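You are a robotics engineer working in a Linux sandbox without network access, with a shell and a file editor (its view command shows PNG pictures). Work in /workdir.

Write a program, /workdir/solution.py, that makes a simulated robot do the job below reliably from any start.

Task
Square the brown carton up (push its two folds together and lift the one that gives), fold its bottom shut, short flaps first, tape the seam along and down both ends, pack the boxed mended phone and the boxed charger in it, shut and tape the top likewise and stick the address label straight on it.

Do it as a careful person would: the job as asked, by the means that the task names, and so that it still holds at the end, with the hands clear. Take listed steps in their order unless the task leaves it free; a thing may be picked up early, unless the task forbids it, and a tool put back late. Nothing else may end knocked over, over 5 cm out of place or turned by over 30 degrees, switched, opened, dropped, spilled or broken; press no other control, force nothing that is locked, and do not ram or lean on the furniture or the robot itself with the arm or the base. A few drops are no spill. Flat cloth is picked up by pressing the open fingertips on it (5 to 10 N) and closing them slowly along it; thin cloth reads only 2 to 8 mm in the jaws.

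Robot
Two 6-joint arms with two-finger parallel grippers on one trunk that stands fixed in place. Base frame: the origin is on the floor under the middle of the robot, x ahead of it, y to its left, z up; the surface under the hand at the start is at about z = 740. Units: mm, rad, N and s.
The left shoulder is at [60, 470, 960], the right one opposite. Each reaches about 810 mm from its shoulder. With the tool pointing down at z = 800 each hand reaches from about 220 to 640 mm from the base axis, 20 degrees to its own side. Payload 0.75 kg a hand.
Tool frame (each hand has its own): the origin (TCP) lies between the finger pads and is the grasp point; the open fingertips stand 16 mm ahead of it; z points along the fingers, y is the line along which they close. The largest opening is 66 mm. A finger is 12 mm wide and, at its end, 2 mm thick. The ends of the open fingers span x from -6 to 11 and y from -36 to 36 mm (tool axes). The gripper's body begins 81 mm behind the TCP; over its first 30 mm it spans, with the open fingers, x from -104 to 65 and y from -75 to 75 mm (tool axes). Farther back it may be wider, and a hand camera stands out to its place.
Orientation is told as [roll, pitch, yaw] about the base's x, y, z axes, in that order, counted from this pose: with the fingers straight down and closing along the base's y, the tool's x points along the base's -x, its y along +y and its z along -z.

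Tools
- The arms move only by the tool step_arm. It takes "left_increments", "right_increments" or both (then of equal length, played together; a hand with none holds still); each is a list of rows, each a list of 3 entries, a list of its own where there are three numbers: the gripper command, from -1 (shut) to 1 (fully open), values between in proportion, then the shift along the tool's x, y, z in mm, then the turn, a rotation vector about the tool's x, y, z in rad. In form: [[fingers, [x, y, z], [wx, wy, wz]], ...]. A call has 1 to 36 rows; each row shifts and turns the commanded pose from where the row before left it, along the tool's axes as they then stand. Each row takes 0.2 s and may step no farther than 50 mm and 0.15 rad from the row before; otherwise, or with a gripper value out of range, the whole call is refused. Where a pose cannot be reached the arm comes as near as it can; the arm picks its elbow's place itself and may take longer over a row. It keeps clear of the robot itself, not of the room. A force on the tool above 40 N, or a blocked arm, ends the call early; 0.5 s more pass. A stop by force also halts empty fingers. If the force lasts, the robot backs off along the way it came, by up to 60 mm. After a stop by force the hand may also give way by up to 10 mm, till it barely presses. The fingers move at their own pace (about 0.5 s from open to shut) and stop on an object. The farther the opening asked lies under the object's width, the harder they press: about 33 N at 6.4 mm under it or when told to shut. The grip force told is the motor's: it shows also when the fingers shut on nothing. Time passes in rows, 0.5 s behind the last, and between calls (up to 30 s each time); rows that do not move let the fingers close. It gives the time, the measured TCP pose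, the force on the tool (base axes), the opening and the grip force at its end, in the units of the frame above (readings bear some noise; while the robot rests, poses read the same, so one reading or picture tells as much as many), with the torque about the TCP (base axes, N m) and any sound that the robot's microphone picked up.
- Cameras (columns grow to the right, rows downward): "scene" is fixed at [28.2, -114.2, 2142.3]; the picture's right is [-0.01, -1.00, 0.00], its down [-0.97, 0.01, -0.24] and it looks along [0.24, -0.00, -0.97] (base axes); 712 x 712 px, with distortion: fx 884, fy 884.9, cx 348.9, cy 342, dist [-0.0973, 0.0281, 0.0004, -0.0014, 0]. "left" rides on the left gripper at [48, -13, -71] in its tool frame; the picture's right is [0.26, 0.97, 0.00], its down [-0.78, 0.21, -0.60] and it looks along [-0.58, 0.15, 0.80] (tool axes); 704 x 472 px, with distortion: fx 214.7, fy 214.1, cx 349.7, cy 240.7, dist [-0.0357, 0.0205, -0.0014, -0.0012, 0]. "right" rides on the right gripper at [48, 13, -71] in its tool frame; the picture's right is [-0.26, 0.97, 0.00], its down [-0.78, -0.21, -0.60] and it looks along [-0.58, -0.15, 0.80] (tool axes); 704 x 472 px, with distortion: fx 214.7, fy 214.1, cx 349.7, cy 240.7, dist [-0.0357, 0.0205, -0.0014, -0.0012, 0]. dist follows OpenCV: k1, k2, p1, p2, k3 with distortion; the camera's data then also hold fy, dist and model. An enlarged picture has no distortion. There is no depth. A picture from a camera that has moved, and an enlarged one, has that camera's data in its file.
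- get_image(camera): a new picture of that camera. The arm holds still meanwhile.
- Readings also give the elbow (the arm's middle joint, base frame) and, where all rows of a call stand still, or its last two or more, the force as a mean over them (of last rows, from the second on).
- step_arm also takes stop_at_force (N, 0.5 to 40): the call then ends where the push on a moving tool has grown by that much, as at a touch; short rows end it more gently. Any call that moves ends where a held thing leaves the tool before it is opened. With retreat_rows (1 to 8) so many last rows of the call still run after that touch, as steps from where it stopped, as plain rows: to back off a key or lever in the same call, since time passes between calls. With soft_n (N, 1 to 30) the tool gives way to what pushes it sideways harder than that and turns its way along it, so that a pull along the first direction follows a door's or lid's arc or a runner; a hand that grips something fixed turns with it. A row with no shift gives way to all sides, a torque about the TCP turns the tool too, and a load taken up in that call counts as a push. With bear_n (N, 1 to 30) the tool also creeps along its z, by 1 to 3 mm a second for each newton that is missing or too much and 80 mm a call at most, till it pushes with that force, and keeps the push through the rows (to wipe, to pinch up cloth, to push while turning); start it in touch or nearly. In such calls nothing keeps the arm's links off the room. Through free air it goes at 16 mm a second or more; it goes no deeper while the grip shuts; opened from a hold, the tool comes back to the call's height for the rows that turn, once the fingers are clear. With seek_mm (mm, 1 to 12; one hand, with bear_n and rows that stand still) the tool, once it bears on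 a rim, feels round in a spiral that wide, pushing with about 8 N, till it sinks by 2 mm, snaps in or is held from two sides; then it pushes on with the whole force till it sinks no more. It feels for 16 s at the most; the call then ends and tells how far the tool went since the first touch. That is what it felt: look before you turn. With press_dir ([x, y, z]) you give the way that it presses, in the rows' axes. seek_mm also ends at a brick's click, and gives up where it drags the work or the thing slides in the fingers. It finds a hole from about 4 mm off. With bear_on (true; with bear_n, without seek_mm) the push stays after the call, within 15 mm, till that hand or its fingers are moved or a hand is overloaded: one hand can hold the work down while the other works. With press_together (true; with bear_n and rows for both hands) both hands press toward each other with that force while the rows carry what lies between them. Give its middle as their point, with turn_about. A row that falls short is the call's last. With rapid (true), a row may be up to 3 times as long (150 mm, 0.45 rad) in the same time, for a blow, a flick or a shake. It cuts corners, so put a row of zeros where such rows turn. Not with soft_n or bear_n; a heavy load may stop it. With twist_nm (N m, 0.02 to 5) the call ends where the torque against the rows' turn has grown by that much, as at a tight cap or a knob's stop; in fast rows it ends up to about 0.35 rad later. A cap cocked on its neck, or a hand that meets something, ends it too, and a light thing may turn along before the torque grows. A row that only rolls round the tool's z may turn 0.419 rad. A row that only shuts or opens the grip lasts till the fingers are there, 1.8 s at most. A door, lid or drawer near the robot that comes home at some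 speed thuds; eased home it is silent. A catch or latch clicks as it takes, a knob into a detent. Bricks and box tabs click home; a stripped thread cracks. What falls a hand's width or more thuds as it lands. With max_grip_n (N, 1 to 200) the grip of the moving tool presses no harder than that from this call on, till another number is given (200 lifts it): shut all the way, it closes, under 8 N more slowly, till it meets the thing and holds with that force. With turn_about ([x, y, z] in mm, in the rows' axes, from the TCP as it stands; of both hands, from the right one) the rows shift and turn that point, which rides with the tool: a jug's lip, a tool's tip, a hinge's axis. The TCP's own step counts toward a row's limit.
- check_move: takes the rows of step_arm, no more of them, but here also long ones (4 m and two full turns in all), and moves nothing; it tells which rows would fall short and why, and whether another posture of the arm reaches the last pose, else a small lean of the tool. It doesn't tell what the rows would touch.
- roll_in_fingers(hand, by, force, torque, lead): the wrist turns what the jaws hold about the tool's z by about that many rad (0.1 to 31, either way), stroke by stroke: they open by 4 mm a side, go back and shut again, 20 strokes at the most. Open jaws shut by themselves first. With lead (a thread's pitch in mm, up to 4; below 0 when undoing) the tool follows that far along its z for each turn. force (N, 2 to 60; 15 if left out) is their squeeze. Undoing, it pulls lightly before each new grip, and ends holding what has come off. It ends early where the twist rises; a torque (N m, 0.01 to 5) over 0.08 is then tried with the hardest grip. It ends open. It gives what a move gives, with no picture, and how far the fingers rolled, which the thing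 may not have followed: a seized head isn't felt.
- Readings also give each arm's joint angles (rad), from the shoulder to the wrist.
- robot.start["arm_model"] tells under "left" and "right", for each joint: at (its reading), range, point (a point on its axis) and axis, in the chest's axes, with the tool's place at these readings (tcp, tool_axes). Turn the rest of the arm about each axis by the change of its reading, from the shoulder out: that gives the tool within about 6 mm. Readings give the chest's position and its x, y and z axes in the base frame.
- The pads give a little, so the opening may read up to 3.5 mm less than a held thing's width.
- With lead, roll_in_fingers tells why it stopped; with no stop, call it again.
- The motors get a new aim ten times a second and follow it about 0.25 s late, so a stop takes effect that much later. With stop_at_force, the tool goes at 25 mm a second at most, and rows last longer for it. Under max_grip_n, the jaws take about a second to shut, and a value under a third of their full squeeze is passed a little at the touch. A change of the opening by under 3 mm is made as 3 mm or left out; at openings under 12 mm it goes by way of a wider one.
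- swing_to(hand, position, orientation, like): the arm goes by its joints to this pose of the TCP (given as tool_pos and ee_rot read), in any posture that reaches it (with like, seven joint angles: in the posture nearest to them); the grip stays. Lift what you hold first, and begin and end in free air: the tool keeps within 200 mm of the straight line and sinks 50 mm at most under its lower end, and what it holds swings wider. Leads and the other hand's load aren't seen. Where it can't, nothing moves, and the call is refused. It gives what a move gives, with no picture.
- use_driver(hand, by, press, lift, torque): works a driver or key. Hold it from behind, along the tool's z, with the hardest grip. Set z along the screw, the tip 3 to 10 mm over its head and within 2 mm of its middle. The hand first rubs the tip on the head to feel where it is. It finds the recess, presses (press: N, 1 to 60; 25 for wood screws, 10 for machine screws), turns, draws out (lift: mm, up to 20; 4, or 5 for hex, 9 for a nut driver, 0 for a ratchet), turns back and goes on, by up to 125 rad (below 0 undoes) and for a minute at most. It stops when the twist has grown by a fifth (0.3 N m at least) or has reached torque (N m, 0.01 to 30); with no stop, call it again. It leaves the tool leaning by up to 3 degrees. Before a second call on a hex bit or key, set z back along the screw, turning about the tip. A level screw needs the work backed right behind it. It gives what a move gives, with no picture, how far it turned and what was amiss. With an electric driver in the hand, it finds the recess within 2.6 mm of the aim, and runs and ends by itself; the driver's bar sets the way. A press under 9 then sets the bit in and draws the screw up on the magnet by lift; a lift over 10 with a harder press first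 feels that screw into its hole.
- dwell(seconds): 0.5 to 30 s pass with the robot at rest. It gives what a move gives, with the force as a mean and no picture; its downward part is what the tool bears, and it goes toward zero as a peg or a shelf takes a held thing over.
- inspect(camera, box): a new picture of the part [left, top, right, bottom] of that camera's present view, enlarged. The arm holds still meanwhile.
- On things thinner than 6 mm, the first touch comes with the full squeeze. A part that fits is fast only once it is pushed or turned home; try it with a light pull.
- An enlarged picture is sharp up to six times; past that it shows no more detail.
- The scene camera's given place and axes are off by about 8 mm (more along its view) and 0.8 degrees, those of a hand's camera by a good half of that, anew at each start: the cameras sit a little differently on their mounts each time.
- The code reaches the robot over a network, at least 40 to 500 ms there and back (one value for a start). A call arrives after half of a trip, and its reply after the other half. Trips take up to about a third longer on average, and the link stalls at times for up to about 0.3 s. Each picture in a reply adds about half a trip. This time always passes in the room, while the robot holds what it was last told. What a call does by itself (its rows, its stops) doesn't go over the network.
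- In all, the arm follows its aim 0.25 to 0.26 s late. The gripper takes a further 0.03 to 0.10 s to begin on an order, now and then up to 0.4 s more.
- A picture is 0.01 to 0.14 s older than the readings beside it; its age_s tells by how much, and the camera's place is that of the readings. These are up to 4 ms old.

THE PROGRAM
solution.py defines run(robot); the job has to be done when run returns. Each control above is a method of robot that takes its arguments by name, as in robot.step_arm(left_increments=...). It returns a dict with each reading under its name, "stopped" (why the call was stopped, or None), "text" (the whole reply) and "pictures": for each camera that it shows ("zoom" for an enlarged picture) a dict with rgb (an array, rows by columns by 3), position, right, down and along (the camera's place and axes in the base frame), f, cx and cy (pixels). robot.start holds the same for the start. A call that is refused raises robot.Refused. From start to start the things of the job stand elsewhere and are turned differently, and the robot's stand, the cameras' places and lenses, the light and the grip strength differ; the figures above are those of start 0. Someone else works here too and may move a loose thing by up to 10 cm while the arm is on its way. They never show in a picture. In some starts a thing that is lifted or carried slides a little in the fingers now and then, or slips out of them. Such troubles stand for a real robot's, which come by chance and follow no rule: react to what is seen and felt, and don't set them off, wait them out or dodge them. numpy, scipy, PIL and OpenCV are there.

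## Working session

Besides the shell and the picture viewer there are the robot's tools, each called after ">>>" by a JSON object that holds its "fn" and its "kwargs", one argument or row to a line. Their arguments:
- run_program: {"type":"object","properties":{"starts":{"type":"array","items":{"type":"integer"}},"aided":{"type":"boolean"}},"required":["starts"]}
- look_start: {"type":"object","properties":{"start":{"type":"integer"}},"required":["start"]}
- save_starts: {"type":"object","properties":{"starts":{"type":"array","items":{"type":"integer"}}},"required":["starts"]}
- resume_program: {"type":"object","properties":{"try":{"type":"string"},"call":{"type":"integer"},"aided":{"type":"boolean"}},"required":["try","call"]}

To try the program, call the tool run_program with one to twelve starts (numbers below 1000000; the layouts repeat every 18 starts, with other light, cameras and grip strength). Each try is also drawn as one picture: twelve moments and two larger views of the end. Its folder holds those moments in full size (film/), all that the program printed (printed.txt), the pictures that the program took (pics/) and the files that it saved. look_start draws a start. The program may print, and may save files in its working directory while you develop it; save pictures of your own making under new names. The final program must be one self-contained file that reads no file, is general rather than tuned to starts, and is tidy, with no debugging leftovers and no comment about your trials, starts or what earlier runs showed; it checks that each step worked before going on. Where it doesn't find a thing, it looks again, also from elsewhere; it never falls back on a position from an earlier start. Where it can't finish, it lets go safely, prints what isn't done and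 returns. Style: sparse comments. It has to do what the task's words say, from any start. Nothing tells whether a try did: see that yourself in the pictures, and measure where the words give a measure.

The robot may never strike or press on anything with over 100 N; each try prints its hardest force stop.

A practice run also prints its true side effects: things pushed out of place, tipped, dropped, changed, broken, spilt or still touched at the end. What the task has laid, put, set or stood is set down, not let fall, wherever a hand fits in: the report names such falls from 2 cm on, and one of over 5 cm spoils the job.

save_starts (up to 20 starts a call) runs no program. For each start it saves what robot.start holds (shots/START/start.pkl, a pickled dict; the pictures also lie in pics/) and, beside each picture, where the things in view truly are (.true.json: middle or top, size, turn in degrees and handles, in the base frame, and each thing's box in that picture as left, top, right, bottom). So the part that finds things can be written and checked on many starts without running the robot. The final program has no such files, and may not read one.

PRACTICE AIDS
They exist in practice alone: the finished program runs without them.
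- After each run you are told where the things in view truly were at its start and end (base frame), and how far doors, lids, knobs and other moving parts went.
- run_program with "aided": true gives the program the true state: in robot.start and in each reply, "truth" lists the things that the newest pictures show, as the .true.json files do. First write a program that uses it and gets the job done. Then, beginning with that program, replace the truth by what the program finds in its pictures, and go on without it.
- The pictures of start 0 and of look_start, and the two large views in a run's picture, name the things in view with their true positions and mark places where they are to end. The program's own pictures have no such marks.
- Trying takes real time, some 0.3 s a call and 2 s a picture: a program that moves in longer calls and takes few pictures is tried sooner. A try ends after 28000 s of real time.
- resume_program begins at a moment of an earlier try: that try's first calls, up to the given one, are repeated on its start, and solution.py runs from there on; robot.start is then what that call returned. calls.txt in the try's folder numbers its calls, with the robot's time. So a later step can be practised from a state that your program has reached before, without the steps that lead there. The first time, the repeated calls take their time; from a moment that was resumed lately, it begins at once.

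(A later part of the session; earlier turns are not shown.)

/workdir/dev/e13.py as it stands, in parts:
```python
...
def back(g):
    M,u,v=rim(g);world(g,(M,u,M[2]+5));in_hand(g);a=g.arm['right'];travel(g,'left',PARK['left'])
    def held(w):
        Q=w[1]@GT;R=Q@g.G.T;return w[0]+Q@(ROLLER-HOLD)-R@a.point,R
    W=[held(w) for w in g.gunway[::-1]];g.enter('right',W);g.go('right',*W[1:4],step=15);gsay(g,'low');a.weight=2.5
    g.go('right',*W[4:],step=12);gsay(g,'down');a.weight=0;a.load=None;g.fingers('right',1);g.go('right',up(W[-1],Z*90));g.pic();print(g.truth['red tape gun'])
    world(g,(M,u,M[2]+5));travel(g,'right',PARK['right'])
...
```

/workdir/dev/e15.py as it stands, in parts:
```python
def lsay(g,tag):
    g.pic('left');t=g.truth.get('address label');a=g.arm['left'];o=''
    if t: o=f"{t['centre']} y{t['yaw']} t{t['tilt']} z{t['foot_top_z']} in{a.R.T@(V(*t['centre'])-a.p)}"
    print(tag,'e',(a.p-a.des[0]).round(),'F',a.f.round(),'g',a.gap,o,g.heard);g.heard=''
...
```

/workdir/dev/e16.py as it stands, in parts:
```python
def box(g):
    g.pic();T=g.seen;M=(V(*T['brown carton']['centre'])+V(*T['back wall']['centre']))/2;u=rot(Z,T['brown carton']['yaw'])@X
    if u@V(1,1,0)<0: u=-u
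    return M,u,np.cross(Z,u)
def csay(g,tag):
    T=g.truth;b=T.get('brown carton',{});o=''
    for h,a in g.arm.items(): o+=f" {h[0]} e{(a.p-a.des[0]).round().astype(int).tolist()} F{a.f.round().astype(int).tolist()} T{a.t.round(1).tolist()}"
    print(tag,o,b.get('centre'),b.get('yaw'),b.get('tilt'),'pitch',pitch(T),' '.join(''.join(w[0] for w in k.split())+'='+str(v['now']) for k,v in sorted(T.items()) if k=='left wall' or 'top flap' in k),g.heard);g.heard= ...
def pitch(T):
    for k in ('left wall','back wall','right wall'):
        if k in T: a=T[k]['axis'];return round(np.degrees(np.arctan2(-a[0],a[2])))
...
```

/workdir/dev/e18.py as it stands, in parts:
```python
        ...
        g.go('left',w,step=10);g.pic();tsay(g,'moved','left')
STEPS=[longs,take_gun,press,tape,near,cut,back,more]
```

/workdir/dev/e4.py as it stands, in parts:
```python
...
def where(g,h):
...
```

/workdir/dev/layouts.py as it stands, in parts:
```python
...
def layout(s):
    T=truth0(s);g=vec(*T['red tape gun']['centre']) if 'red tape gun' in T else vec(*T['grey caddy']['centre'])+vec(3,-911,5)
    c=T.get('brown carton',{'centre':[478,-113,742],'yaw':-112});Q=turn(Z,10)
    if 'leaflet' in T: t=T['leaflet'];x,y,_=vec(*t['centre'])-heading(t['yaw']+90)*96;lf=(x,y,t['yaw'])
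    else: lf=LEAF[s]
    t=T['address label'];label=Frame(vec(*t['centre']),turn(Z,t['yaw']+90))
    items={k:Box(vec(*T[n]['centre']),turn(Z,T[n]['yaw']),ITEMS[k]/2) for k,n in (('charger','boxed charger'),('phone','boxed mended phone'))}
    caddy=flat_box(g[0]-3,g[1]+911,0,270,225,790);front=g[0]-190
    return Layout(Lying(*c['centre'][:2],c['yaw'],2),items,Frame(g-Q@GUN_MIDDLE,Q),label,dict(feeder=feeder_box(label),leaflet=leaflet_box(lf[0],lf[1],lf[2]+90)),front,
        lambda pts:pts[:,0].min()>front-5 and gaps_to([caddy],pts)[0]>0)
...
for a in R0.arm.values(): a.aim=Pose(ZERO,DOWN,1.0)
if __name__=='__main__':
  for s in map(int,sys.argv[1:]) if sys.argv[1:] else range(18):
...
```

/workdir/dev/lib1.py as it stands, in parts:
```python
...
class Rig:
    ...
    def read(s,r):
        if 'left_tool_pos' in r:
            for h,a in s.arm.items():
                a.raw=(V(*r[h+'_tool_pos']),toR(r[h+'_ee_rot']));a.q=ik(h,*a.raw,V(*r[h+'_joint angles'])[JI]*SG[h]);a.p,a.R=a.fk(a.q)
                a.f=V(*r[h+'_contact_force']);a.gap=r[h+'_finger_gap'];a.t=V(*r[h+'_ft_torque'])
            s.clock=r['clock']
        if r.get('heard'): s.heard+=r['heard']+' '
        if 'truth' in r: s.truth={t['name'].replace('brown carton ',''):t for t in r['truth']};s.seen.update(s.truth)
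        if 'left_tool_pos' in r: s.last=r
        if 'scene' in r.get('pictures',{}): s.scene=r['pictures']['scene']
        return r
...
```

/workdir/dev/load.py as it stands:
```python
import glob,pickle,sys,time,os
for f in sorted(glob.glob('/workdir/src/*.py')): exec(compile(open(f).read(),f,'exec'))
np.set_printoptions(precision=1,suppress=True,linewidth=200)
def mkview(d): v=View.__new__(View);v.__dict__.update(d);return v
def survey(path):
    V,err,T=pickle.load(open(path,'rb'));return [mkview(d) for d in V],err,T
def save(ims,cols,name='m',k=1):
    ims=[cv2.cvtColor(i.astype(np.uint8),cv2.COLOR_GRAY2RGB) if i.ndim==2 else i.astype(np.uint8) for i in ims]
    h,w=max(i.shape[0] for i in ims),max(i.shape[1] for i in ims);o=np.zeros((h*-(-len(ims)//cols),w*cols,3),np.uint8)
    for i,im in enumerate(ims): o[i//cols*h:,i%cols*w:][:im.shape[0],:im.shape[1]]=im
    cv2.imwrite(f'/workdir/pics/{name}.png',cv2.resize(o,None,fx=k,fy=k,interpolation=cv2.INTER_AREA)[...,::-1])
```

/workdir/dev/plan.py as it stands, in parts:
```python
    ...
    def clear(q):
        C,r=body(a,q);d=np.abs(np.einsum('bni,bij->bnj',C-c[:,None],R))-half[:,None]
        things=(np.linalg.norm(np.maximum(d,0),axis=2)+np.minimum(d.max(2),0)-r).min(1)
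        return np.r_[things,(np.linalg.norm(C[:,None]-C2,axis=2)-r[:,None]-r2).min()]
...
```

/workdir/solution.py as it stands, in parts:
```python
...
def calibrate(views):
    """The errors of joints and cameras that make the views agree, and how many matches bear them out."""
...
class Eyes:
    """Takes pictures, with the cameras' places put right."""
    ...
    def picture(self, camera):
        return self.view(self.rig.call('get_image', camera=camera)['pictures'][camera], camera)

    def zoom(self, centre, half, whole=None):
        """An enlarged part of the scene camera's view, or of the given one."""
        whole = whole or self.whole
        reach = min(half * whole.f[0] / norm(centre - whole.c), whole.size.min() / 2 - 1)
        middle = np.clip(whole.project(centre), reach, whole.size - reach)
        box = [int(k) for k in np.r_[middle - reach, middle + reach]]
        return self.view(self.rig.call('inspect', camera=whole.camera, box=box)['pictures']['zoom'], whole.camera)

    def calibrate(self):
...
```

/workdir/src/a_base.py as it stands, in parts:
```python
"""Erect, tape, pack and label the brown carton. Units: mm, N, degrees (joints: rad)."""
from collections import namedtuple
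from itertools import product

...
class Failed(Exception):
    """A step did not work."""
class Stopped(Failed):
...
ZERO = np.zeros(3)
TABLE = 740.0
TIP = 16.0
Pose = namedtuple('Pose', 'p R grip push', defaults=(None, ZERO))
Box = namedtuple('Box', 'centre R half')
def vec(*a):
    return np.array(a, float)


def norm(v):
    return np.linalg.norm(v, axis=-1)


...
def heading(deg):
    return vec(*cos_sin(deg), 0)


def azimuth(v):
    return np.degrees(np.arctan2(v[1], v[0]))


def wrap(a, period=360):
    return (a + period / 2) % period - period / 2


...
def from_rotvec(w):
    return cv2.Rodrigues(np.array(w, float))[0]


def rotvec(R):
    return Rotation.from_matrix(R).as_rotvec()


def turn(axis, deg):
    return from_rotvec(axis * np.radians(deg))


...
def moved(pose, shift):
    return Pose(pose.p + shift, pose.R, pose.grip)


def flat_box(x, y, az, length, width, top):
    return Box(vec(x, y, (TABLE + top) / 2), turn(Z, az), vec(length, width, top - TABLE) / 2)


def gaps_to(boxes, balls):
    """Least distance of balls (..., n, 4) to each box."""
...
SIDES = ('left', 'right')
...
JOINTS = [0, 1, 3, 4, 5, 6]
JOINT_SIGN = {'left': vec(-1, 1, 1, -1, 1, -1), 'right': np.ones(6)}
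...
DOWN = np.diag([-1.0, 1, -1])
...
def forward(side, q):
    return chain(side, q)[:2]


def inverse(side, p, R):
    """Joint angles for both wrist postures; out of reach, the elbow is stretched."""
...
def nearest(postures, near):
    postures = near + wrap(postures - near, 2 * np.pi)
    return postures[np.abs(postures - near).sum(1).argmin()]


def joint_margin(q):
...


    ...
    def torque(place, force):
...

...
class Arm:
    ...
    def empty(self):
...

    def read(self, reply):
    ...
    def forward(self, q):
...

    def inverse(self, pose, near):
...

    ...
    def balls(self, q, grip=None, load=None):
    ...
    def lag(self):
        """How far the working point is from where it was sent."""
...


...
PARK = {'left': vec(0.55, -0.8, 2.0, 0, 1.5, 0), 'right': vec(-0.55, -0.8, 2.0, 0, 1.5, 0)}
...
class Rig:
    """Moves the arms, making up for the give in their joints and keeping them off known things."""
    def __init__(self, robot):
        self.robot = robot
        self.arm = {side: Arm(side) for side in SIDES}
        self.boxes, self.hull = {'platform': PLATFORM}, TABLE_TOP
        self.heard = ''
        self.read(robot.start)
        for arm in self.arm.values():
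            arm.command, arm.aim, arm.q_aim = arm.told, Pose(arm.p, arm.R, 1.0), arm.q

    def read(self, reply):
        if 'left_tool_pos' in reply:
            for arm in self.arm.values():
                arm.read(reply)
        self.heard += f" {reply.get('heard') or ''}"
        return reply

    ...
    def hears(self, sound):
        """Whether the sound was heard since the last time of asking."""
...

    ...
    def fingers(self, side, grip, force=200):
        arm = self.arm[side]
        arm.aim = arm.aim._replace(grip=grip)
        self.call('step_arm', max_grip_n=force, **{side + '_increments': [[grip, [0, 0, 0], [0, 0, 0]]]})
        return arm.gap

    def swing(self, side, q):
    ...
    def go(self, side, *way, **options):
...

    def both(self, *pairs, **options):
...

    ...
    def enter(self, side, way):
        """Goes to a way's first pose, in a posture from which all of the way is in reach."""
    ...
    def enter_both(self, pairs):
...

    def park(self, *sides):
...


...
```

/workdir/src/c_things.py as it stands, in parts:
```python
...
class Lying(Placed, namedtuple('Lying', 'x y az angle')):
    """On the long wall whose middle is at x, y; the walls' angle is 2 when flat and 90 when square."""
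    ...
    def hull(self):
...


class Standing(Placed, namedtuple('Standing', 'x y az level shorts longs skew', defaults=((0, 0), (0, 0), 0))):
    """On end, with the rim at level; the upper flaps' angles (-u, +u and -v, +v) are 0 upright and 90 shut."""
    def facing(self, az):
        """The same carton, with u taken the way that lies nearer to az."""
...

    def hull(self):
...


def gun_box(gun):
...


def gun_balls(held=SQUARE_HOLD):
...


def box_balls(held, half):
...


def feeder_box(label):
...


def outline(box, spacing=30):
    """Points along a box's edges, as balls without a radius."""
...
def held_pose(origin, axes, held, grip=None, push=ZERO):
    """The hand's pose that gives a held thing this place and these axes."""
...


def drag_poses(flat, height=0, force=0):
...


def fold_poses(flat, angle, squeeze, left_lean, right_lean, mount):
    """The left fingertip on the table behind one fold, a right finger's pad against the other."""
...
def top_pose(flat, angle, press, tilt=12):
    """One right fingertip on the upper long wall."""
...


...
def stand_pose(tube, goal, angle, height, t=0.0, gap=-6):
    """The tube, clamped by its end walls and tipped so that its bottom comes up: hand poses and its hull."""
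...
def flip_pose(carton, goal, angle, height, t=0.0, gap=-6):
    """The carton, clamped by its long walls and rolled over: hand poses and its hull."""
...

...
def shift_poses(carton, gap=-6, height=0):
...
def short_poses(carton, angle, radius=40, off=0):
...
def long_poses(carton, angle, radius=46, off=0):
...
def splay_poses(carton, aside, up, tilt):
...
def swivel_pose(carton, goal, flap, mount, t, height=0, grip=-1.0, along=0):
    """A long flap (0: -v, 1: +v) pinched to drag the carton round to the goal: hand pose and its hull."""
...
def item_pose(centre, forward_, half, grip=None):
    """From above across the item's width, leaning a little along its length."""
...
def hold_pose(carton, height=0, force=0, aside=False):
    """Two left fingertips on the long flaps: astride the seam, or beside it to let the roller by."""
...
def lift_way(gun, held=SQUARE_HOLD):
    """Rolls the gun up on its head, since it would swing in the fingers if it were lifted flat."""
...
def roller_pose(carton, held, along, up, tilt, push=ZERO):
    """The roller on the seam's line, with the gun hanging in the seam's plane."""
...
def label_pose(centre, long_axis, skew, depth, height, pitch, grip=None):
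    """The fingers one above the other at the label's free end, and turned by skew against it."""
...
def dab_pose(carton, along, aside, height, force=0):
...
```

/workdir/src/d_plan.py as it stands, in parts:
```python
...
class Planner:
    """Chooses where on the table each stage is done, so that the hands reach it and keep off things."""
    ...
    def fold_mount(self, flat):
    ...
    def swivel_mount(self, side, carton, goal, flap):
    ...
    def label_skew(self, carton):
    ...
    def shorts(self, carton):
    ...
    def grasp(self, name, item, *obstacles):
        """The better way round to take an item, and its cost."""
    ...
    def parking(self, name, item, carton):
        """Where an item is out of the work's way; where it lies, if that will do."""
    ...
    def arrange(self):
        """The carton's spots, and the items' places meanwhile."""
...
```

```bash
cd /workdir; cat > src/g_job.py <<'E'


# --------------------------------------------------------------------- job

TRIES = 4


class Job:
    """The steps. Each one looks first and checks last, so that it can be tried again."""

    def __init__(self, robot):
        self.rig = Rig(robot)
        self.left, self.right = self.rig.arm.values()
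        self.sight = Sight(self.rig)
        self.gun_home = self.held_gun = self.held_item = None

    def steps(self):
        return [('find the things', self.survey), ('make room', self.make_room), ('square the carton up', self.square_up),
                ('stand it bottom up', self.stand_up), ('fold the short bottom flaps', self.fold_shorts),
                ('turn it for taping', lambda: self.swivel('right', 0, self.spots.bottom, 90)),
                ('fold the long bottom flaps', self.fold_longs), ('tape the bottom', self.tape),
                ('turn it over', self.turn_over), ('spread the top flaps', self.spread),
                ('turn it for packing', lambda: self.swivel('left', 1, self.spots.pack.facing(90), 90)),
                ('pack the charger', lambda: self.pack('charger', 38, 12, 6)), ('pack the phone', lambda: self.pack('phone', -18, 2, 0)),
                ('fold the short top flaps', self.fold_shorts),
                ('turn it for taping', lambda: self.swivel('left', 1, self.spots.top, -90)),
                ('fold the long top flaps', self.fold_longs), ('tape the top', self.tape), ('stick the label on', self.label)]

    def attempt(self, step):
        for tries_left in range(TRIES)[::-1]:
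            try:
                return step()
            except Failed as reason:
                print('Trying again:' if tries_left else 'Giving up:', reason)
                self.withdraw()
                if not tries_left:
                    raise

    def withdraw(self):
        """Backs off, puts down what is held and parks the arms."""
        for side, arm in self.rig.arm.items():
            with suppress(Failed):
                if arm.load is not None and arm.gap < 10:
                    self.dropped(side)
                if arm.load is None and arm.gap > 2 and arm.aim.grip < 0:
                    self.rig.fingers(side, min(1.0, (arm.gap + 25) / 33 - 1))
                self.rig.go(side, moved(arm.aim, -arm.aim.R[:, 2] * 30 * (arm.load is None) + Z * 10), moved(arm.aim, Z * 80), step=12)
        for _ in range(2):
            with suppress(Failed):
                if self.held_gun:
                    self.return_gun()
                if self.held_item:
                    self.set_down(self.places[self.held_item[0]])
                return self.rig.park()

    def dropped(self, side):
        self.rig.arm[side].empty()
        if side == 'right':
            self.held_gun = None
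        else:
            self.held_item = None

    def note(self, carton):
        self.carton, self.rig.hull = carton, carton.hull()
        return carton

    def look(self, **expected):
        """The carton as it is seen with both arms out of the way."""
        self.note(self.carton._replace(**expected))
        self.rig.park()
        return self.note(self.sight.carton(self.carton))

    def confirm(self, carton):
        if not self.sight.still_there(carton):
            raise Failed('the carton has been moved')

    def survey(self):
        layout = self.sight.survey()
        self.planner = Planner(self.rig, layout)
        self.spots, self.places = self.planner.arrange()
        self.rig.boxes = self.planner.boxes
        self.rig.boxes.update(layout.items)
        self.note(layout.flat)

    # ------------------------------------------------------------ the items

    def find(self, name):
        self.rig.park()
        self.rig.boxes[name] = self.sight.item(name, self.rig.boxes[name])
        return self.rig.boxes[name]

    def pick(self, name):
        rig, item = self.rig, self.find(name)
        forward_ = self.planner.grasp(name, item, rig.hull)[0]
        over, at = (item_pose(item.centre + Z * height, forward_, item.half, 1.0) for height in (70, 0))
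        rig.enter('left', [over, at])
        if not self.sight.item_still_there(name, item):
            raise Failed(f'the {name} has been moved')
        rig.go('left', at, step=12)
        if abs(rig.fingers('left', -1.0, 25) - 2 * item.half[1]) > 6:
            raise Failed(f'the {name} was not gripped')
        self.hold(name, Frame(at.R.T @ (item.centre - at.p), at.R.T @ turn(Z, azimuth(forward_))))
        rig.go('left', moved(self.left.aim, Z * 30), step=10)
        self.check_grip(name)

    def hold(self, name, held):
        self.held_item = name, held
        self.left.load = box_balls(held, self.rig.boxes[name].half)

    def check_grip(self, name):
        if self.left.gap < 20:
            self.dropped('left')
            raise Failed(f'the {name} slipped out')

    def set_down(self, place):
        rig, (name, held) = self.rig, self.held_item
        item = rig.boxes.pop(name)
        try:
            axes = turn(Z, azimuth(self.planner.grasp(name, place, rig.hull)[0]))
            centre = vec(*place.centre[:2], TABLE + item.half[2])
            rig.enter('left', [held_pose(centre + Z * height, axes, held) for height in (35, 0)])
            self.check_grip(name)
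            held = self.sight.held_item(name, held, item.half)
            rig.go('left', held_pose(centre + Z * 15, axes, held), held_pose(centre, axes, held), step=8)
            item = Box(centre, axes, item.half)
        finally:
            rig.boxes[name] = item
        rig.fingers('left', 1.0)
        self.dropped('left')
        rig.go('left', moved(self.left.aim, Z * 70))

    def clear_away(self):
        """Sets aside the items that lie where the work is done."""
        for name in ('phone', 'charger'):
            item, place = self.find(name), self.places[name]
            if norm(item.centre - place.centre) < 15:
                continue
            if any(gaps_to([self.rig.boxes[other]], outline(place, 10))[0] < 15 for other in ITEMS if other != name):
                place = self.places[name] = self.planner.parking(name, item, self.spots.pack)
            if place is not item:
                self.pick(name)
                self.set_down(place)
                if norm(self.find(name).centre - place.centre) > 15:
                    raise Failed(f'the {name} is not where it was put')

    def pack(self, name, along, fall, tilt):
        rig = self.rig
        carton = self.look().facing(-90)
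        if name in rig.boxes:
            self.pick(name)
            half, held = rig.boxes[name].half, self.held_item[1]

            def pose(along, height, tilt=0, grip=None):
                axes = turn(carton.v, -tilt) @ turn(Z, carton.az + 90)
                return held_pose(vec(*carton.at(along)[:2], FLOOR + half[2] + height), axes, held, grip)

            rig.enter('left', [pose(-18, 190), pose(along, fall, tilt)])
            self.check_grip(name)
            held = self.sight.held_item(name, held, half)
            self.hold(name, held)
            rig.go('left', pose(-18, 185), pose(-18, 120), step=12)
            self.check_grip(name)
            held = self.sight.held_item(name, held, half)
            rig.go('left', pose(-18, 112), pose(-18, fall + 12), pose(along, fall, tilt), step=10)
            rig.fingers('left', 0.85)
            self.dropped('left')
            del rig.boxes[name]
            rig.go('left', pose(along, fall + 25, tilt), pose(-18, 150), pose(-18, 185), step=12)
        if not self.sight.inside(name, self.look()):
            raise Failed(f'the {name} is not in the carton')

    # ----------------------------------------------------------- the carton

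    def make_room(self):
        self.clear_away()
        goal = self.spots.flat
        for _ in range(3):
            flat = self.look()
            if flat.off(goal) < 12:
                return
            way = [drag_poses(Lying(*k), 0, 7) for k in np.linspace(flat, goal, 4)]
            self.rig.enter_both([drag_poses(flat, 50)] + way)
            self.confirm(flat)
            self.rig.both(drag_poses(flat, 8), way[0], step=15)
            self.rig.both(*way, step=10)
            self.rig.both(drag_poses(goal), drag_poses(goal, 50), step=15)
            self.note(goal)
        if self.look().off(goal) > 25:
            raise Failed('the flat carton would not slide')

    def feel_heights(self, poses):
        """Rests both hands on known levels, and puts the arms' heights right by them."""
        rig = self.rig
        for _ in range(3):
            rig.both([moved(pose, Z * 10) for pose in poses], step=15)
            rig.both([Pose(pose.p - Z * 5, pose.R, pose.grip, -Z * 3) for pose in poses], step=3)
            errors = [(pose.p - arm.p + (pose.R - arm.R) @ vec(0, -33 * (pose.grip > 0), TIP))[2]
                      for pose, arm in zip(poses, rig.arm.values())]
            rig.both([moved(pose, Z * 20) for pose in poses])
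            for arm, error in zip(rig.arm.values(), errors):
                arm.shift = arm.shift + Z * error
            if max(errors) < 3:
                return
        raise Failed('the table is not where it was expected')

    def raise_walls(self, flat):
        rig, mount = self.rig, self.planner.fold_mount(flat)[0]
        rest = [k for k in RAISING if k[0] > flat.angle + 2]

        def poses(*k):
            return fold_poses(flat, *k, mount)

        left, right = apart = poses(flat.angle, -20, 28, 12)
        rig.enter_both([(moved(left, Z * 70), moved(right, Z * 60)), apart] + [poses(*k) for k in rest[::3]])
        self.confirm(flat)
        if flat.angle < 4:
            self.feel_heights((left, moved(right, Z * 2.4 - flat.u * 40)))
        rig.both((moved(left, Z * 20), moved(right, Z * 20)), apart, poses(flat.angle, -4, 28, 12), step=6)
        squeeze = np.interp(flat.angle, *np.transpose(RAISING)[:2])
        rig.both(poses(flat.angle, squeeze, 28, 12), step=4)
        rig.both(*[poses(*k) for k in rest], step=8)
        rig.go('right', top_pose(flat, 88, 3, 0), top_pose(flat, 88, 7, 5), top_pose(flat, 88, 8), step=4, twist=0.04)
        rig.go('left', moved(self.left.aim, Z * 5 - flat.u * 20), moved(self.left.aim, Z * 150 - flat.u * 120))

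    def lean_walls(self, flat, start, end):
        """Bends the walls past square and holds them there, since the folds spring back."""
        rig = self.rig
        rig.go('right', *[top_pose(flat, angle, 8) for angle in np.linspace(start, end, 10)], step=8)
        rig.dwell(25)
        rig.go('right', *[top_pose(flat, angle, 3) for angle in np.linspace(end, 100, 6)], step=8)
        rig.go('right', top_pose(flat, 92, 0), top_pose(flat, 88, -15), step=5)
        rig.go('right', moved(self.right.aim, Z * 60))

    def square_up(self):
        flat = self.look()
        if flat.angle < 80:
            self.raise_walls(flat)
            self.lean_walls(flat, 88, 131)
        if not 84 < self.look(angle=90).angle < 100:
            raise Failed('the carton is not square')

    def stand_up(self):
        rig, tube, goal = self.rig, self.look(), self.spots.stood
        if isinstance(tube, Lying):
            def poses(*k):
                return stand_pose(tube, goal, *k)[0]

            height = STANDING_UP[0][1]
            rig.enter_both([poses(0, height + 100, 0, 35)] + [poses(*k) for k in STANDING_UP] + [poses(90, 230, 1, 70)])
            self.confirm(tube)
            rig.both(poses(0, height, 0, 35), poses(0, height, 0, 10), step=20)
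            rig.both(poses(0, height), step=5)
            rig.both(*[poses(*k) for k in STANDING_UP[1:-1]], step=15)
            rig.both(poses(*STANDING_UP[-1]), step=5)
            rig.both(poses(90, 126, 1, 10), poses(90, 126, 1, 40), step=8)
            rig.both(poses(90, 230, 1, 70))
            self.note(goal)
        if not isinstance(self.look(), Standing):
            raise Failed('the carton does not stand')

    def fold_shorts(self):
        rig, carton = self.rig, self.look().facing(-90)
        rig.enter_both([short_poses(carton, 0, 60, 35), short_poses(carton, 90), short_poses(carton, 170)])
        self.confirm(carton)
        rig.both(short_poses(carton, 0, 40, 15))
        rig.both(*[short_poses(carton, angle) for angle in np.linspace(0, 175, 17)], step=12)
        rig.dwell(25)
        rig.both(*[short_poses(carton, angle) for angle in np.linspace(175, 70, 8)], short_poses(carton, 30, 120, 20), step=20)
        if min(self.look(shorts=(93, 93)).shorts) < 84:
            raise Failed('a short flap has sprung back')

    def swivel(self, side, flap, goal, by):
        rig = self.rig
        carton = self.note(self.look().facing(goal.az - by / 2))
        if carton.off(goal) > 15:
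            mount = self.planner.swivel_mount(side, carton, goal, flap)[0]

            def pose(t, height, grip=-1.0):
                return swivel_pose(carton, goal, flap, mount, t, height, grip)[0]

            way = [pose(t, 1) for t in np.linspace(0, 1, 8)]
            rig.enter(side, [pose(0, 60, 0.0)] + way)
            self.confirm(carton)
            rig.go(side, pose(0, 0, 0.0))
            if rig.fingers(side, -1.0, 20 if 'phone' in rig.boxes else 200) < 1:
                raise Failed('the flap was not gripped')
            rig.go(side, *way, step=12, twist=0.08)
            rig.fingers(side, 0.0)
            rig.go(side, pose(1, 60, 0.0))
            if self.look(x=goal.x, y=goal.y, az=goal.az).off(goal) > 20:
                raise Failed('the carton did not follow the hand')

    def fold_longs(self):
        rig, carton = self.rig, self.look().facing(0)
        start = min(carton.longs)
        rig.enter_both([long_poses(carton, start, 55, 45), long_poses(carton, start), long_poses(carton, 90)])
        self.confirm(carton)
        rig.both(long_poses(carton, start, 46, 15))
        rig.both(*[long_poses(carton, angle) for angle in np.linspace(start, 100, 11)], step=8)
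        rig.dwell(20)
        rig.both(*[long_poses(carton, angle) for angle in (80, 60, 40)], long_poses(carton, 30, 90, 40), step=15)
        if min(self.look(longs=(53, 53)).longs) < 40:
            raise Failed('a long flap did not fold')

    def shift(self, carton, goal):
        rig = self.rig
        rig.enter_both([shift_poses(carton, 30, 50), shift_poses(carton), shift_poses(goal)])
        self.confirm(carton)
        rig.both(shift_poses(carton, 18), shift_poses(carton, 10), step=20)
        rig.both(shift_poses(carton), shift_poses(carton, height=12), step=5)
        rig.both(shift_poses(goal, height=12), step=15)
        rig.both(shift_poses(goal), shift_poses(goal, 10), step=5)
        rig.both(shift_poses(goal, 30, 50))
        return self.look(x=goal.x, y=goal.y, az=goal.az)

    def turn_over(self):
        rig, carton, goal = self.rig, self.note(self.look().facing(0)), self.spots.flipped
        if carton.level == RIM_ON_FLAPS:
            if carton.off(self.spots.taped) > 25:
                carton = self.shift(carton, self.spots.taped)

            def poses(*k):
                return flip_pose(carton, goal, *k)[0]

            rig.enter_both([poses(0, 166, 0, 30)] + [poses(*k) for k in FLIPPING] + [poses(180, 54, 1, 40)])
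            self.confirm(carton)
            rig.both(poses(0, 126, 0, 18), poses(0, 126, 0, 10), step=20)
            rig.both(poses(*FLIPPING[0]), step=5)
            rig.both(*[poses(*k) for k in FLIPPING[1:-1]], step=15, twist=0.08)
            rig.both(poses(*FLIPPING[-1]), step=5)
            rig.both(poses(180, 54, 1, 10), poses(180, 84, 1, 50), step=8)
            self.note(goal)
        if self.look().level != RIM_UPRIGHT:
            raise Failed('the carton is not upright')

    def spread(self):
        rig, carton = self.rig, self.look().facing(0)
        way = [splay_poses(carton, *k) for k in SPLAYING]
        rig.enter_both(way)
        self.confirm(carton)
        rig.both(*way[1:3], step=12)
        rig.both(*way[3:7], step=8)
        rig.both(*way[7:], step=12)
        if max(self.look(longs=SPLAYED).longs) > -8:
            raise Failed('a long flap did not stay open')

    # ------------------------------------------------------------- the tape

    def take_gun(self):
        rig = self.rig
        gun = self.sight.gun(rig.boxes['gun'])
        rig.boxes['gun'], way = gun_box(gun), lift_way(gun)
        rig.enter('right', [moved(way[0], Z * 80)._replace(grip=1.0)] + way)
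        if not self.sight.gun_still_there(gun):
            raise Failed('the tape gun has been moved')
        rig.go('right', moved(way[0], Z * 25), way[0], step=15)
        if abs(rig.fingers('right', -1.0) - 22) > 5:
            raise Failed('the tape gun was not gripped')
        self.gun_home, self.held_gun, self.right.load = self.gun_home or gun, SQUARE_HOLD, gun_balls()
        rig.go('right', *way[1:7], step=12)
        rig.go('right', *way[7:], step=15)
        self.right.weight = GUN_WEIGHT
        self.measure_gun()

    def measure_gun(self):
        if self.right.gap < 10:
            self.dropped('right')
            raise Failed('the tape gun slipped out')
        held = self.held_gun = self.sight.held_gun(self.held_gun)
        self.right.point, self.right.load = held.p + held.R @ ROLLER, gun_balls(held)

    def return_gun(self):
        rig = self.rig
        rig.park('left')
        rig.boxes.pop('gun', None)
        rig.enter('right', lift_way(self.gun_home, self.held_gun)[::-1])
        rig.boxes['gun'] = gun_box(self.gun_home)
        self.measure_gun()
        way = lift_way(self.gun_home, self.held_gun)[::-1]
        rig.go('right', *way[:4], step=15)
        self.right.weight = 2.5
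        rig.go('right', *way[4:], step=12)
        rig.fingers('right', 1.0)
        self.dropped('right')
        rig.go('right', moved(way[-1], Z * 90))

    def roll(self, *keys, push=ZERO, **options):
        self.rig.go('right', *[roller_pose(self.carton, self.held_gun, *k, push) for k in keys], **options)

    def tape_far_end(self):
        press = -self.carton.u * 6
        self.roll((140, -58, 0), (126, -58, 0), step=10)
        free = self.right.torque @ self.carton.v
        for along in (114, 102, 90, 78):
            self.roll((along, -58, 0), push=press)
            if self.right.torque @ self.carton.v < -0.78:
                break
        self.roll((along, -2, 0), push=press, step=5)
        self.roll((124, 0, 0), (124, 24, 0), (108, 24, 0), step=5)

    def tape_seam(self):
        carton, press = self.carton, -Z * 7
        self.measure_gun()
        self.roll((108, 24, 0), step=5)
        self.roll((108, 15.6, 0), (80, 15.6, 3), (30, 15.6, 3), push=press, step=6)
        self.rig.go('left', hold_pose(carton, 25), hold_pose(carton, 20, aside=True), hold_pose(carton, 0, 20, True), step=10)
        self.roll((-10, 15.6, 12), (-50, 15.6, 16), (-80, 15.6, 20), (-108, 15.6, 22), push=press, step=8, twist=0.05)

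    def tape_near_end(self):
        u = self.carton.u
        self.roll((-108, 17, 22), (-122, 17, 45), (-131, 3, 66), (-133, -9, 66), step=5, twist=0.07)
        self.measure_gun()
        self.roll((-133, -18, 64), step=5)
        self.roll((-128, -18, 64), (-121, -18, 64), push=u * 6.5, step=4)
        self.roll((-121, -26, 63), (-121, -42, 58), (-121, -54, 54), push=u * 6.5, step=5)
        self.rig.hears('snap')
        for tilt in (48, 44, 41, 38, 34, 30):
            self.roll((-121 - 0.4 * max(0, 40 - tilt), -55, tilt), push=u * 4, twist=0.05)
            if self.rig.hears('snap'):
                break
        self.roll((-145, -50, 40), (-160, 30, 40), step=10)

    def tape(self):
        rig, carton = self.rig, self.note(self.look().facing(0))
        self.take_gun()
        rig.enter('left', [hold_pose(carton, 58), hold_pose(carton), hold_pose(carton, aside=True)])
        self.confirm(carton)
        rig.go('left', hold_pose(carton, 40), hold_pose(carton, 0, 17), step=8)
        self.note(carton._replace(longs=SHUT))
        rig.enter('right', [roller_pose(carton, self.held_gun, *k) for k in [(148, -25, 0)] + TAPING])
        self.measure_gun()
        self.tape_far_end()
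        self.tape_seam()
        self.tape_near_end()
        rig.go('left', hold_pose(carton, 40, aside=True), step=10)
        self.return_gun()
        if not self.sight.taped(self.look()):
            raise Failed('the tape does not cover the seam')

    # ------------------------------------------------------------ the label

    def take_label(self, skew):
        rig = self.rig
        label = self.sight.label(rig.boxes['feeder'])
        rig.boxes['feeder'] = feeder_box(label)

        def pose(*k):
            return label_pose(label.p, label.R[:, 0], skew, *k)

        rig.enter('left', [pose(-30, 50, 30, 0.0), pose(-15, 0, 15), pose(15, 0, 15), pose(-20, 70, 15)])
        if not self.sight.label_still_there(label):
            raise Failed('the label has been moved')
        rig.go('left', pose(-25, 10, 18), pose(-15, 0, 15), step=15)
        rig.go('left', pose(15, -0.5, 15), step=8)
        rig.fingers('left', -1.0, 20)
        rig.go('left', pose(12, 10, 15), pose(0, 30, 15), step=4)
        rig.go('left', pose(-20, 70, 15), step=8)
        rig.go('left', pose(-20, 120, 15))

    def label(self):
        rig, carton = self.rig, self.note(self.look().facing(0))
        skew = self.planner.label_skew(carton)[0]
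        self.take_label(skew)

        def pose(depth, height, grip=None):
            return label_pose(carton.at(0, LABEL_ASIDE, CARD), carton.u, skew, depth, height, 24, grip)

        def dab(along):
            rig.go('right', dab_pose(carton, along, LABEL_ASIDE, 20), dab_pose(carton, along, LABEL_ASIDE, 4))
            rig.go('right', dab_pose(carton, along, LABEL_ASIDE, 0, 8), step=3)

        rig.enter('left', [pose(15, 80), pose(15, 5)])
        self.confirm(carton)
        self.sight.held_label(self.left.aim)
        rig.go('left', pose(15, 45), pose(15, 5), step=6)
        rig.enter('right', [dab_pose(carton, along, LABEL_ASIDE, 50) for along in (40, -40)])
        dab(40)
        rig.go('left', pose(15, 8, -0.6))
        rig.dwell(1)
        rig.go('left', pose(-20, 16), step=5)
        rig.go('left', pose(-60, 70))
        for along in (0, -40):
            rig.go('right', moved(self.right.aim, Z * 20))
            dab(along)
        rig.go('right', moved(self.right.aim, Z * 60))
        if not self.sight.labelled(self.look()):
            raise Failed('the label is not on straight')


def run(robot):
    job = Job(robot)
    steps = job.steps()
    for k, (_, step) in enumerate(steps):
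        try:
            job.attempt(step)
        except Failed:
            print('Not done:', '; '.join(what for what, _ in steps[k:]))
            return
    print('The carton is packed, taped and labelled.')
E
sed -i 's/^from itertools import product/from contextlib import suppress\nfrom itertools import product/' src/a_base.py
cat > dev/harness.py <<'E'


# ---- practice harness
import pickle,base64,time,traceback
LOG=open('log.txt','w') if not globals().get('OFFLINE') else open('/tmp/log.txt','w')
T={};NOW={};SHOTS=[];N=[0]
def log(*a): print(N[0],*a,file=LOG,flush=True)
def fm(v): return '['+' '.join(f'{x:.0f}' for x in np.ravel(v))+']'
def fc(c):
    if isinstance(c,Lying): return f'L({c.x:.0f},{c.y:.0f},{c.az:.0f}) th{c.angle:.1f}'
    if isinstance(c,Standing): return f'S({c.x:.0f},{c.y:.0f},{c.az:.0f}) z{c.level:.0f} s{fm(c.shorts)} l{fm(c.longs)} k{c.skew:.1f}'
    return str(c)
def absorb(r):
    if r.get('truth'):
        NOW.clear()
        for t in r['truth']: NOW[t['name'].replace('brown carton ','')]=t
        T.update(NOW)
_call=Rig.call
def call(self,name,**k):
    try: r=_call(self,name,**k)
    except Failed as e: N[0]+=REFUSED_COUNTS;log(name,'REFUSED',e);raise
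    N[0]+=1;absorb(r)
    if name in('step_arm','dwell'):
        sides=[s for s in SIDES if s+'_increments' in k or name=='dwell'];self.pending=(name,sides,len(k.get(sides[0]+'_increments',[])),r.get('heard'),r['stopped'],r.get('clock'))
        if r['stopped'] or name=='dwell' or 'max_grip_n' in k: flush(self)
    elif r.get('stopped') or r.get('heard'): log(name,r.get('stopped'),r.get('heard'))
    return r
REFUSED_COUNTS=1
def flush(rig):
    p=rig.__dict__.pop('pending',None)
    if p: log(p[0][:4],p[2],f't{p[5]:.0f}',' '.join(f'{s[0]}{fm(a.p)} e{fm(a.lag())} F{fm(a.force)} Ty{a.torque[1]:.2f} g{a.gap:.1f}' for s in p[1] for a in [rig.arm[s]]),p[3] or '',p[4] or '')
_play=Rig.play
def play(self,paths,**o):
    for side in paths:
        if self.arm[side].command is None: self.swing(side,self.arm[side].q)
    size=4 if any(self.arm[s].weight>3 for s in paths) else 36
    self.rows(*next(iter(paths.items())))
    for i in range(0,min(map(len,paths.values())),size): _play(self,{s:p[i:i+size] for s,p in paths.items()},**o);flush(self)
Rig.call,Rig.play=call,play
_view=Eyes.view
def view(self,picture,camera):
    v=_view(self,picture,camera);v.n=N[0];SHOTS.append(v);return v
Eyes.view=view
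def true_carton(guess):
    t=T['brown carton'];P=lambda k:vec(*NOW[k]['pivot'])
    th=next((a+b*NOW[k]['now'] for k,a,b in(('left wall',0,1),('right wall',0,1),('back wall',180,-1)) if k in NOW),None)
    if th is None: th=T['left wall']['now']
    if t['tilt']<20 and t['centre'][2]<760: return Lying(*t['centre'][:2],t['yaw'],th)
    ends=[e for e in('top','bottom') if f'front {e} flap' in NOW and f'back {e} flap' in NOW]
    if not ends or abs(t['tilt']-90)>12: raise Failed(f'carton tumbled {t}')
    e=max(ends,key=lambda e:P(f'front {e} flap')[2]);f,b=P(f'front {e} flap'),P(f'back {e} flap');m=(f+b)/2
    az=azimuth(vec(*NOW[f'front {e} flap']['axis'])-np.sign(vec(*NOW[f'front {e} flap']['axis'])@NOW[f'back {e} flap']['axis'])*-vec(*NOW[f'back {e} flap']['axis']))
    az=guess.az+wrap(az-guess.az,180);u,v=heading(az),heading(az+90)
    longs=[NOW[f'{k} {e} flap']['now'] for k in(('front','back') if (b-f)@v>0 else('back','front'))];shorts=[93,93]
    for k in('left','right'):
        k=f'{k} {e} flap'
        if k in NOW: shorts[int((P(k)-m)@u>0)]=NOW[k]['now']
    sk=abs(th-90)*np.sign(((b-f)@u)*((b-f)@v))
    return Standing(*m[:2],az,RIM_ON_FLAPS if m[2]>880 else RIM_UPRIGHT,tuple(shorts),tuple(longs),sk)
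NAMES={'charger':'boxed charger','phone':'boxed mended phone'}
def true_item(name):
    t=T[NAMES[name]];half=ITEMS[name]/2
    if t['tilt']>45: half=half[[0,2,1]]
    return Box(vec(*t['centre']),turn(Z,t['yaw']),half)
def true_gun():
    t=T['red tape gun'];Q=turn(Z,t['yaw']);return Frame(vec(*t['centre'])-Q@GUN_MIDDLE,Q)
def true_label():
    t=T['address label'];return Frame(vec(*t['centre']),turn(Z,wrap(t['yaw']+90,180)))
LEAF={0:(647,-265,-84),1:(662,-332,-97),2:(640,-92,-89),3:(777,-137,-90),4:(673,-162,-90),5:(605,-293,-91),11:(697,-210,-90),12:(660,-280,-89),13:(580,-105,-90),15:(712,-155,-93)}
class Free:
    def __init__(s,front,caddy): s.front,s.caddy=front,caddy
    def __call__(s,p): return p[:,0].min()>s.front-5 and gaps_to([s.caddy],p)[0]>0
class TrueSight:
    def __init__(s,rig): s.rig,s.eyes=rig,Eyes(rig);absorb(rig.robot.start)
    def shots(s,centre,half,*hands):
        seen={};s.eyes.zoom(centre,half);seen.update(NOW)
        for h in hands: s.eyes.picture(h);seen.update(NOW)
        NOW.update(seen)
    def survey(s):
        s.eyes.calibrate();s.eyes.picture('scene');gun=true_gun();g=gun.p+gun.R@GUN_MIDDLE;label=true_label();t=T['leaflet']
        x,y,_=vec(*t['centre'])-heading(t['yaw']+90)*96;R=turn(Z,t['yaw']+90)@turn(Y,36);c=T['brown carton']
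        return Layout(Lying(*c['centre'][:2],c['yaw'],2),{k:true_item(k) for k in ITEMS},gun,label,
            dict(feeder=feeder_box(label),leaflet=Box(vec(x,y,TABLE)+R[:,2]*164+R[:,0]*20,R,vec(24,212,166))),g[0]-190,Free(g[0]-190,flat_box(g[0]-3,g[1]+911,0,270,225,790)))
    def carton(s,guess): s.shots(guess.hull().centre,260);return true_carton(guess)
    def still_there(s,c): s.shots(c.hull().centre,260,*SIDES);t=true_carton(c);return t.off(c)<8
    def item(s,name,guess): s.shots(guess.centre,170);return true_item(name)
    def item_still_there(s,name,b): s.shots(b.centre,170,'left');return norm(true_item(name).centre-b.centre)<6
    def held_item(s,name,held,half):
        a=s.rig.arm['left'];s.eyes.picture('left');t=T[NAMES[name]];p=a.R.T@(vec(*t['centre'])-a.p);log('held',name,fm(p-held.p),t['yaw'],t['tilt'])
        return Frame(p,held.R) if norm(p-held.p)>6 else held
    def inside(s,name,c):
        s.shots(c.at(0),170);t=T[NAMES[name]];d=vec(*t['centre'])-c.at(0);print('  ',name,'at',fm([d@c.u,d@c.v,t['centre'][2]]),t['yaw'],t['tilt']);return abs(d@c.u)<110 and abs(d@c.v)<75
    def gun(s,box): s.shots(box.centre,230);return true_gun()
    def gun_still_there(s,gun): s.shots(gun_box(gun).centre,230,'right');return norm(true_gun().p-gun.p)<6
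    def held_gun(s,held):
        a=s.rig.arm['right'];s.eyes.picture('right');t=T['red tape gun'];c,h=(a.R.T@(vec(*p)-a.p) for p in(t['centre'],t['handles'][0]));d=DOWN@(c-h)
        G=DOWN@turn(Y,-np.degrees(np.arctan2(d[2],d[0])))@turn(Z,np.degrees(np.arctan2(d[1],np.hypot(d[0],d[2])))-10.3)
        log('gun in hand',fm(c-G@GUN_MIDDLE-SQUARE_HOLD.p),fm(np.degrees(rotvec(DOWN@G))));return Frame(c-G@GUN_MIDDLE,G)
    def taped(s,c): s.shots(c.at(0),170);return min(c.longs)>85
    def label(s,box): s.shots(box.centre,150);return true_label()
    def label_still_there(s,l): s.shots(l.p,150,'left');return norm(true_label().p-l.p)<6
    def held_label(s,pose): s.shots(pose.p,170,'left')
    def labelled(s,c):
        s.shots(c.at(0),170);t=T['address label'];d=vec(*t['centre'])-c.at(0);print('   label',fm([d@c.u,d@c.v,d[2]]),'skew',round(wrap(t['yaw']+90-c.az,180),1),t['tilt'],t['foot_top_z']);return True
def plain(x):
    if hasattr(x,'_fields'): return (type(x).__name__,[plain(k) for k in x],'nt')
    if isinstance(x,dict): return {k:plain(v) for k,v in x.items()}
    if isinstance(x,(tuple,list)): return type(x)(plain(k) for k in x)
    if type(x).__name__ in('Job','Rig','Arm','Planner','Eyes','View','Free','Sight','TrueSight','Recorded'): return (type(x).__name__,id(x),'ref')
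    return x
def freeze(root,skip=('robot','rgb','swept','cache')):
    objs={}
    def walk(x):
        if isinstance(x,dict): [walk(v) for v in x.values()]
        elif isinstance(x,(tuple,list)): [walk(v) for v in x]
        elif isinstance(plain(x),tuple) and id(x) not in objs:
            d={k:v for k,v in x.__dict__.items() if k not in skip};objs[id(x)]=plain(d);walk(d)
    walk(root);return plain(root),objs
def thaw(frozen):
    root,objs=frozen;made={}
    def up(x):
        if isinstance(x,tuple) and len(x)==3 and isinstance(x[2],str) and x[2]=='nt': return globals()[x[0]](*[up(k) for k in x[1]])
        if isinstance(x,tuple) and len(x)==3 and isinstance(x[2],str) and x[2]=='ref':
            if x[1] not in made: c=globals()[x[0]];made[x[1]]=o=c.__new__(c);o.__dict__.update(up(objs[x[1]]))
            return made[x[1]]
        if isinstance(x,dict): return {k:up(v) for k,v in x.items()}
        if isinstance(x,(tuple,list)): return type(x)(up(k) for k in x)
        return x
    return up(root)
RECORD=[]
class Recorded:
    def __init__(s,inner): s.inner=inner
    def __getattr__(s,k):
        if k=='inner' or k.startswith('__'): raise AttributeError(k)
        f=getattr(s.inner,k)
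        if not callable(f): return f
        def g(*a):
            SHOTS.clear();r=None;t0=time.process_time()
            try: r=f(*a);return r
            finally:
                log('SEE',k,fc(r) if k=='carton' else r if isinstance(r,(bool,np.bool_)) else '',f'{time.process_time()-t0:.1f}s')
                RECORD.append(freeze(dict(kind=k,args=a,result=r,views=list(SHOTS),arm=s.inner.rig.arm,truth=dict(NOW),step=STEP[0])))
        return g
STEP=[0]
def run(robot):
    global Sight
    if TRUTH: Sight=TrueSight
    first=0
    if RESUME:
        import zlib
        first,N[0],known,st=pickle.loads(zlib.decompress(base64.b64decode(RESUME)));job=thaw(st);T.update(known);job.rig.robot=robot;job.rig.boxes=job.planner.boxes;job.planner.swept=[]
        job.sight=job.sight.inner
        if type(job.sight) is not Sight: s=Sight.__new__(Sight);s.__dict__.update(job.sight.__dict__);job.sight=s
    else: job=Job(robot)
    job.sight=Recorded(job.sight);steps=job.steps();t0=time.process_time();line=[]
    try:
        for k in range(first,min(len(steps),UNTIL)):
            STEP[0]=k
            if k: pickle.dump((k,N[0],T,freeze(job)),open(f'mark_{k}.pkl','wb'))
            log('==== STEP',k,steps[k][0])
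            def step():
                try: steps[k][1]()
                except Failed as e: log('FAILED',e,traceback.format_exc(limit=-4));print(f'  @{N[0]} step {k}',end=' ');raise
            job.attempt(step);log('DONE',fc(job.carton))
            if k in SHOW: print(k,fc(job.carton))
        else:
            if UNTIL<len(steps): pickle.dump((UNTIL,N[0],T,freeze(job)),open(f'mark_{UNTIL}.pkl','wb'))
    except Failed: print('NOT DONE from',k,steps[k][0])
    finally: pickle.dump(RECORD,open('record.pkl','wb'));print('calls',N[0],'cpu',round(time.process_time()-t0))
E
cat > b.sh <<'E'
#!/bin/bash
# ./b.sh [-r RUN STEP] [python assignments]   builds the practice program
cd /workdir; R="RESUME=None"
if [ "$1" = -r ]; then
  f=$(find runs/$2* -name "mark_$3.pkl" | head -1)
  R=$(python3 -c "
import base64,pickle,sys,zlib
b=open('$f','rb').read();print('RESUME=%r'%base64.b64encode(zlib.compress(b)));print('$f call',pickle.loads(b)[1],file=sys.stderr)")
  shift 3
fi
(cat src/*.py dev/harness.py; echo "$R"; echo "TRUTH=True;UNTIL=99;SHOW=(2,5,7,10,14,16)"; for a in "$@"; do echo "$a"; done) > solution.py; python3 -m py_compile solution.py; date
E
cat > dev/fake2.py <<'E'
# offline kinematic check of the whole job on the 18 layouts
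exec(open('/workdir/dev/layouts.py').read().split("if __name__")[0])
class Fake:
    class Refused(Exception): pass
    def __init__(s):
        s.q={h:PARK[h].copy() for h in SIDES};s.cmd={h:forward(h,s.q[h]) for h in SIDES};s.gap={h:66. for h in SIDES};s.t=0;s.n=0;s.start=s.reply();s.low={}
    def reply(s):
        s.n+=1;r={'clock':s.t,'stopped':None}
        for h in SIDES:
            p,R=forward(h,s.q[h]);j=np.zeros(7);j[JOINTS]=s.q[h]*JOINT_SIGN[h]
            r.update({h+'_tool_pos':p,h+'_ee_rot':Rotation.from_matrix(R@DOWN).as_euler('xyz'),h+'_joint angles':j,h+'_contact_force':[0,0,0],h+'_ft_torque':[0,-1,0],h+'_finger_gap':s.gap[h]})
        return r
    def check(s):
        rig=s.job.rig;B={h:a.balls(s.q[h],s.gap[h]/33-1,a.load) for h,a in rig.arm.items()}
        def note(k,d):
            if d<s.low.get(k,(1e9,))[0]: s.low[k]=(d,s.where)
        note('arms',(norm(B['left'][:,None,:3]-B['right'][:,:3])-B['left'][:,None,3]-B['right'][:,3]).min())
        for h in SIDES:
            note(h[0]+'j',100*joint_margin(s.q[h]))
            for k,b in rig.boxes.items():
                if k in('platform','leaflet') or (k,h) in(('gun','left'),('feeder','right')) or s.where.split(':')[0] not in('pick','set_down','pack','take_gun','return_gun','take_label'): note(h[0]+k[:4],gaps_to([b],B[h])[0])
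    def step_arm(s,**kw):
        f=sys._getframe()
        while not isinstance(f.f_locals.get('self'),Job) or f.f_code.co_name=='roll': f=f.f_back
        s.where=f'{f.f_code.co_name}:{f.f_lineno}'
        rows={h:kw[h+'_increments'] for h in SIDES if h+'_increments' in kw}
        for i in range(len(next(iter(rows.values())))):
            for h,r in rows.items():
                p,R=s.cmd[h];s.cmd[h]=(p+R@vec(*r[i][1]),R@from_rotvec(r[i][2]));s.q[h]=nearest(inverse(h,*s.cmd[h]),s.q[h])
                if 'max_grip_n' in kw or r[i][0]>-1: s.gap[h]=33*(r[i][0]+1) or {'pick':47,'take_gun':22,'swivel':3}.get(f.f_code.co_name,0)
            s.t+=.2
            if i%2==0: s.check()
        s.t+=.8;return s.reply()
    def swing_to(s,hand,position,orientation,like): s.q[hand]=vec(*like)[JOINTS]*JOINT_SIGN[hand];s.cmd[hand]=forward(hand,s.q[hand]);s.t+=1;return s.reply()
    def dwell(s,seconds): s.t+=seconds;return s.reply()
class Sight:
    def __init__(s,rig): pass
    def survey(s): return L
    def carton(s,g): return g
    def item(s,n,g): return g
    def held_item(s,n,h,half): return h
    def held_gun(s,h): return h
    def gun(s,b): return L.gun
    def label(s,b): return L.label
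    def __getattr__(s,k): return lambda *a:True
def sag(side,q,*l): return np.zeros(6),np.zeros(6)
Job.feel_heights=lambda s,p:s.rig.both([moved(k,Z*10) for k in p])
for st in map(int,sys.argv[1:]) if sys.argv[1:] else range(18):
    L=layout(st);F=Fake();F.job=job=Job(F);o='';t0=time.time()
    for k,(w,step) in enumerate(job.steps()):
        try: step()
        except Failed as e:
            import traceback
            o+=f' FAILED {k} {e} '+'<'.join(f'{f.name}:{f.lineno}' for f in traceback.extract_tb(e.__traceback__)[1:][::-1]);break
        o+=''.join(f' [{k} {n} {d:.0f} {w}]' for n,(d,w) in F.low.items() if d<3);F.low={}
    print(st,f'{F.t:.0f}s {F.n}c cpu{time.time()-t0:.0f}',o,flush=True)
E
python3 dev/fake2.py 17 0
```

```text
17 57s 29c cpu6  FAILED 1 the left arm cannot reach enter:461<enter_both:468<make_room:182
0 26s 14c cpu5  FAILED 1 the left arm cannot reach enter:461<enter_both:468<make_room:182
```

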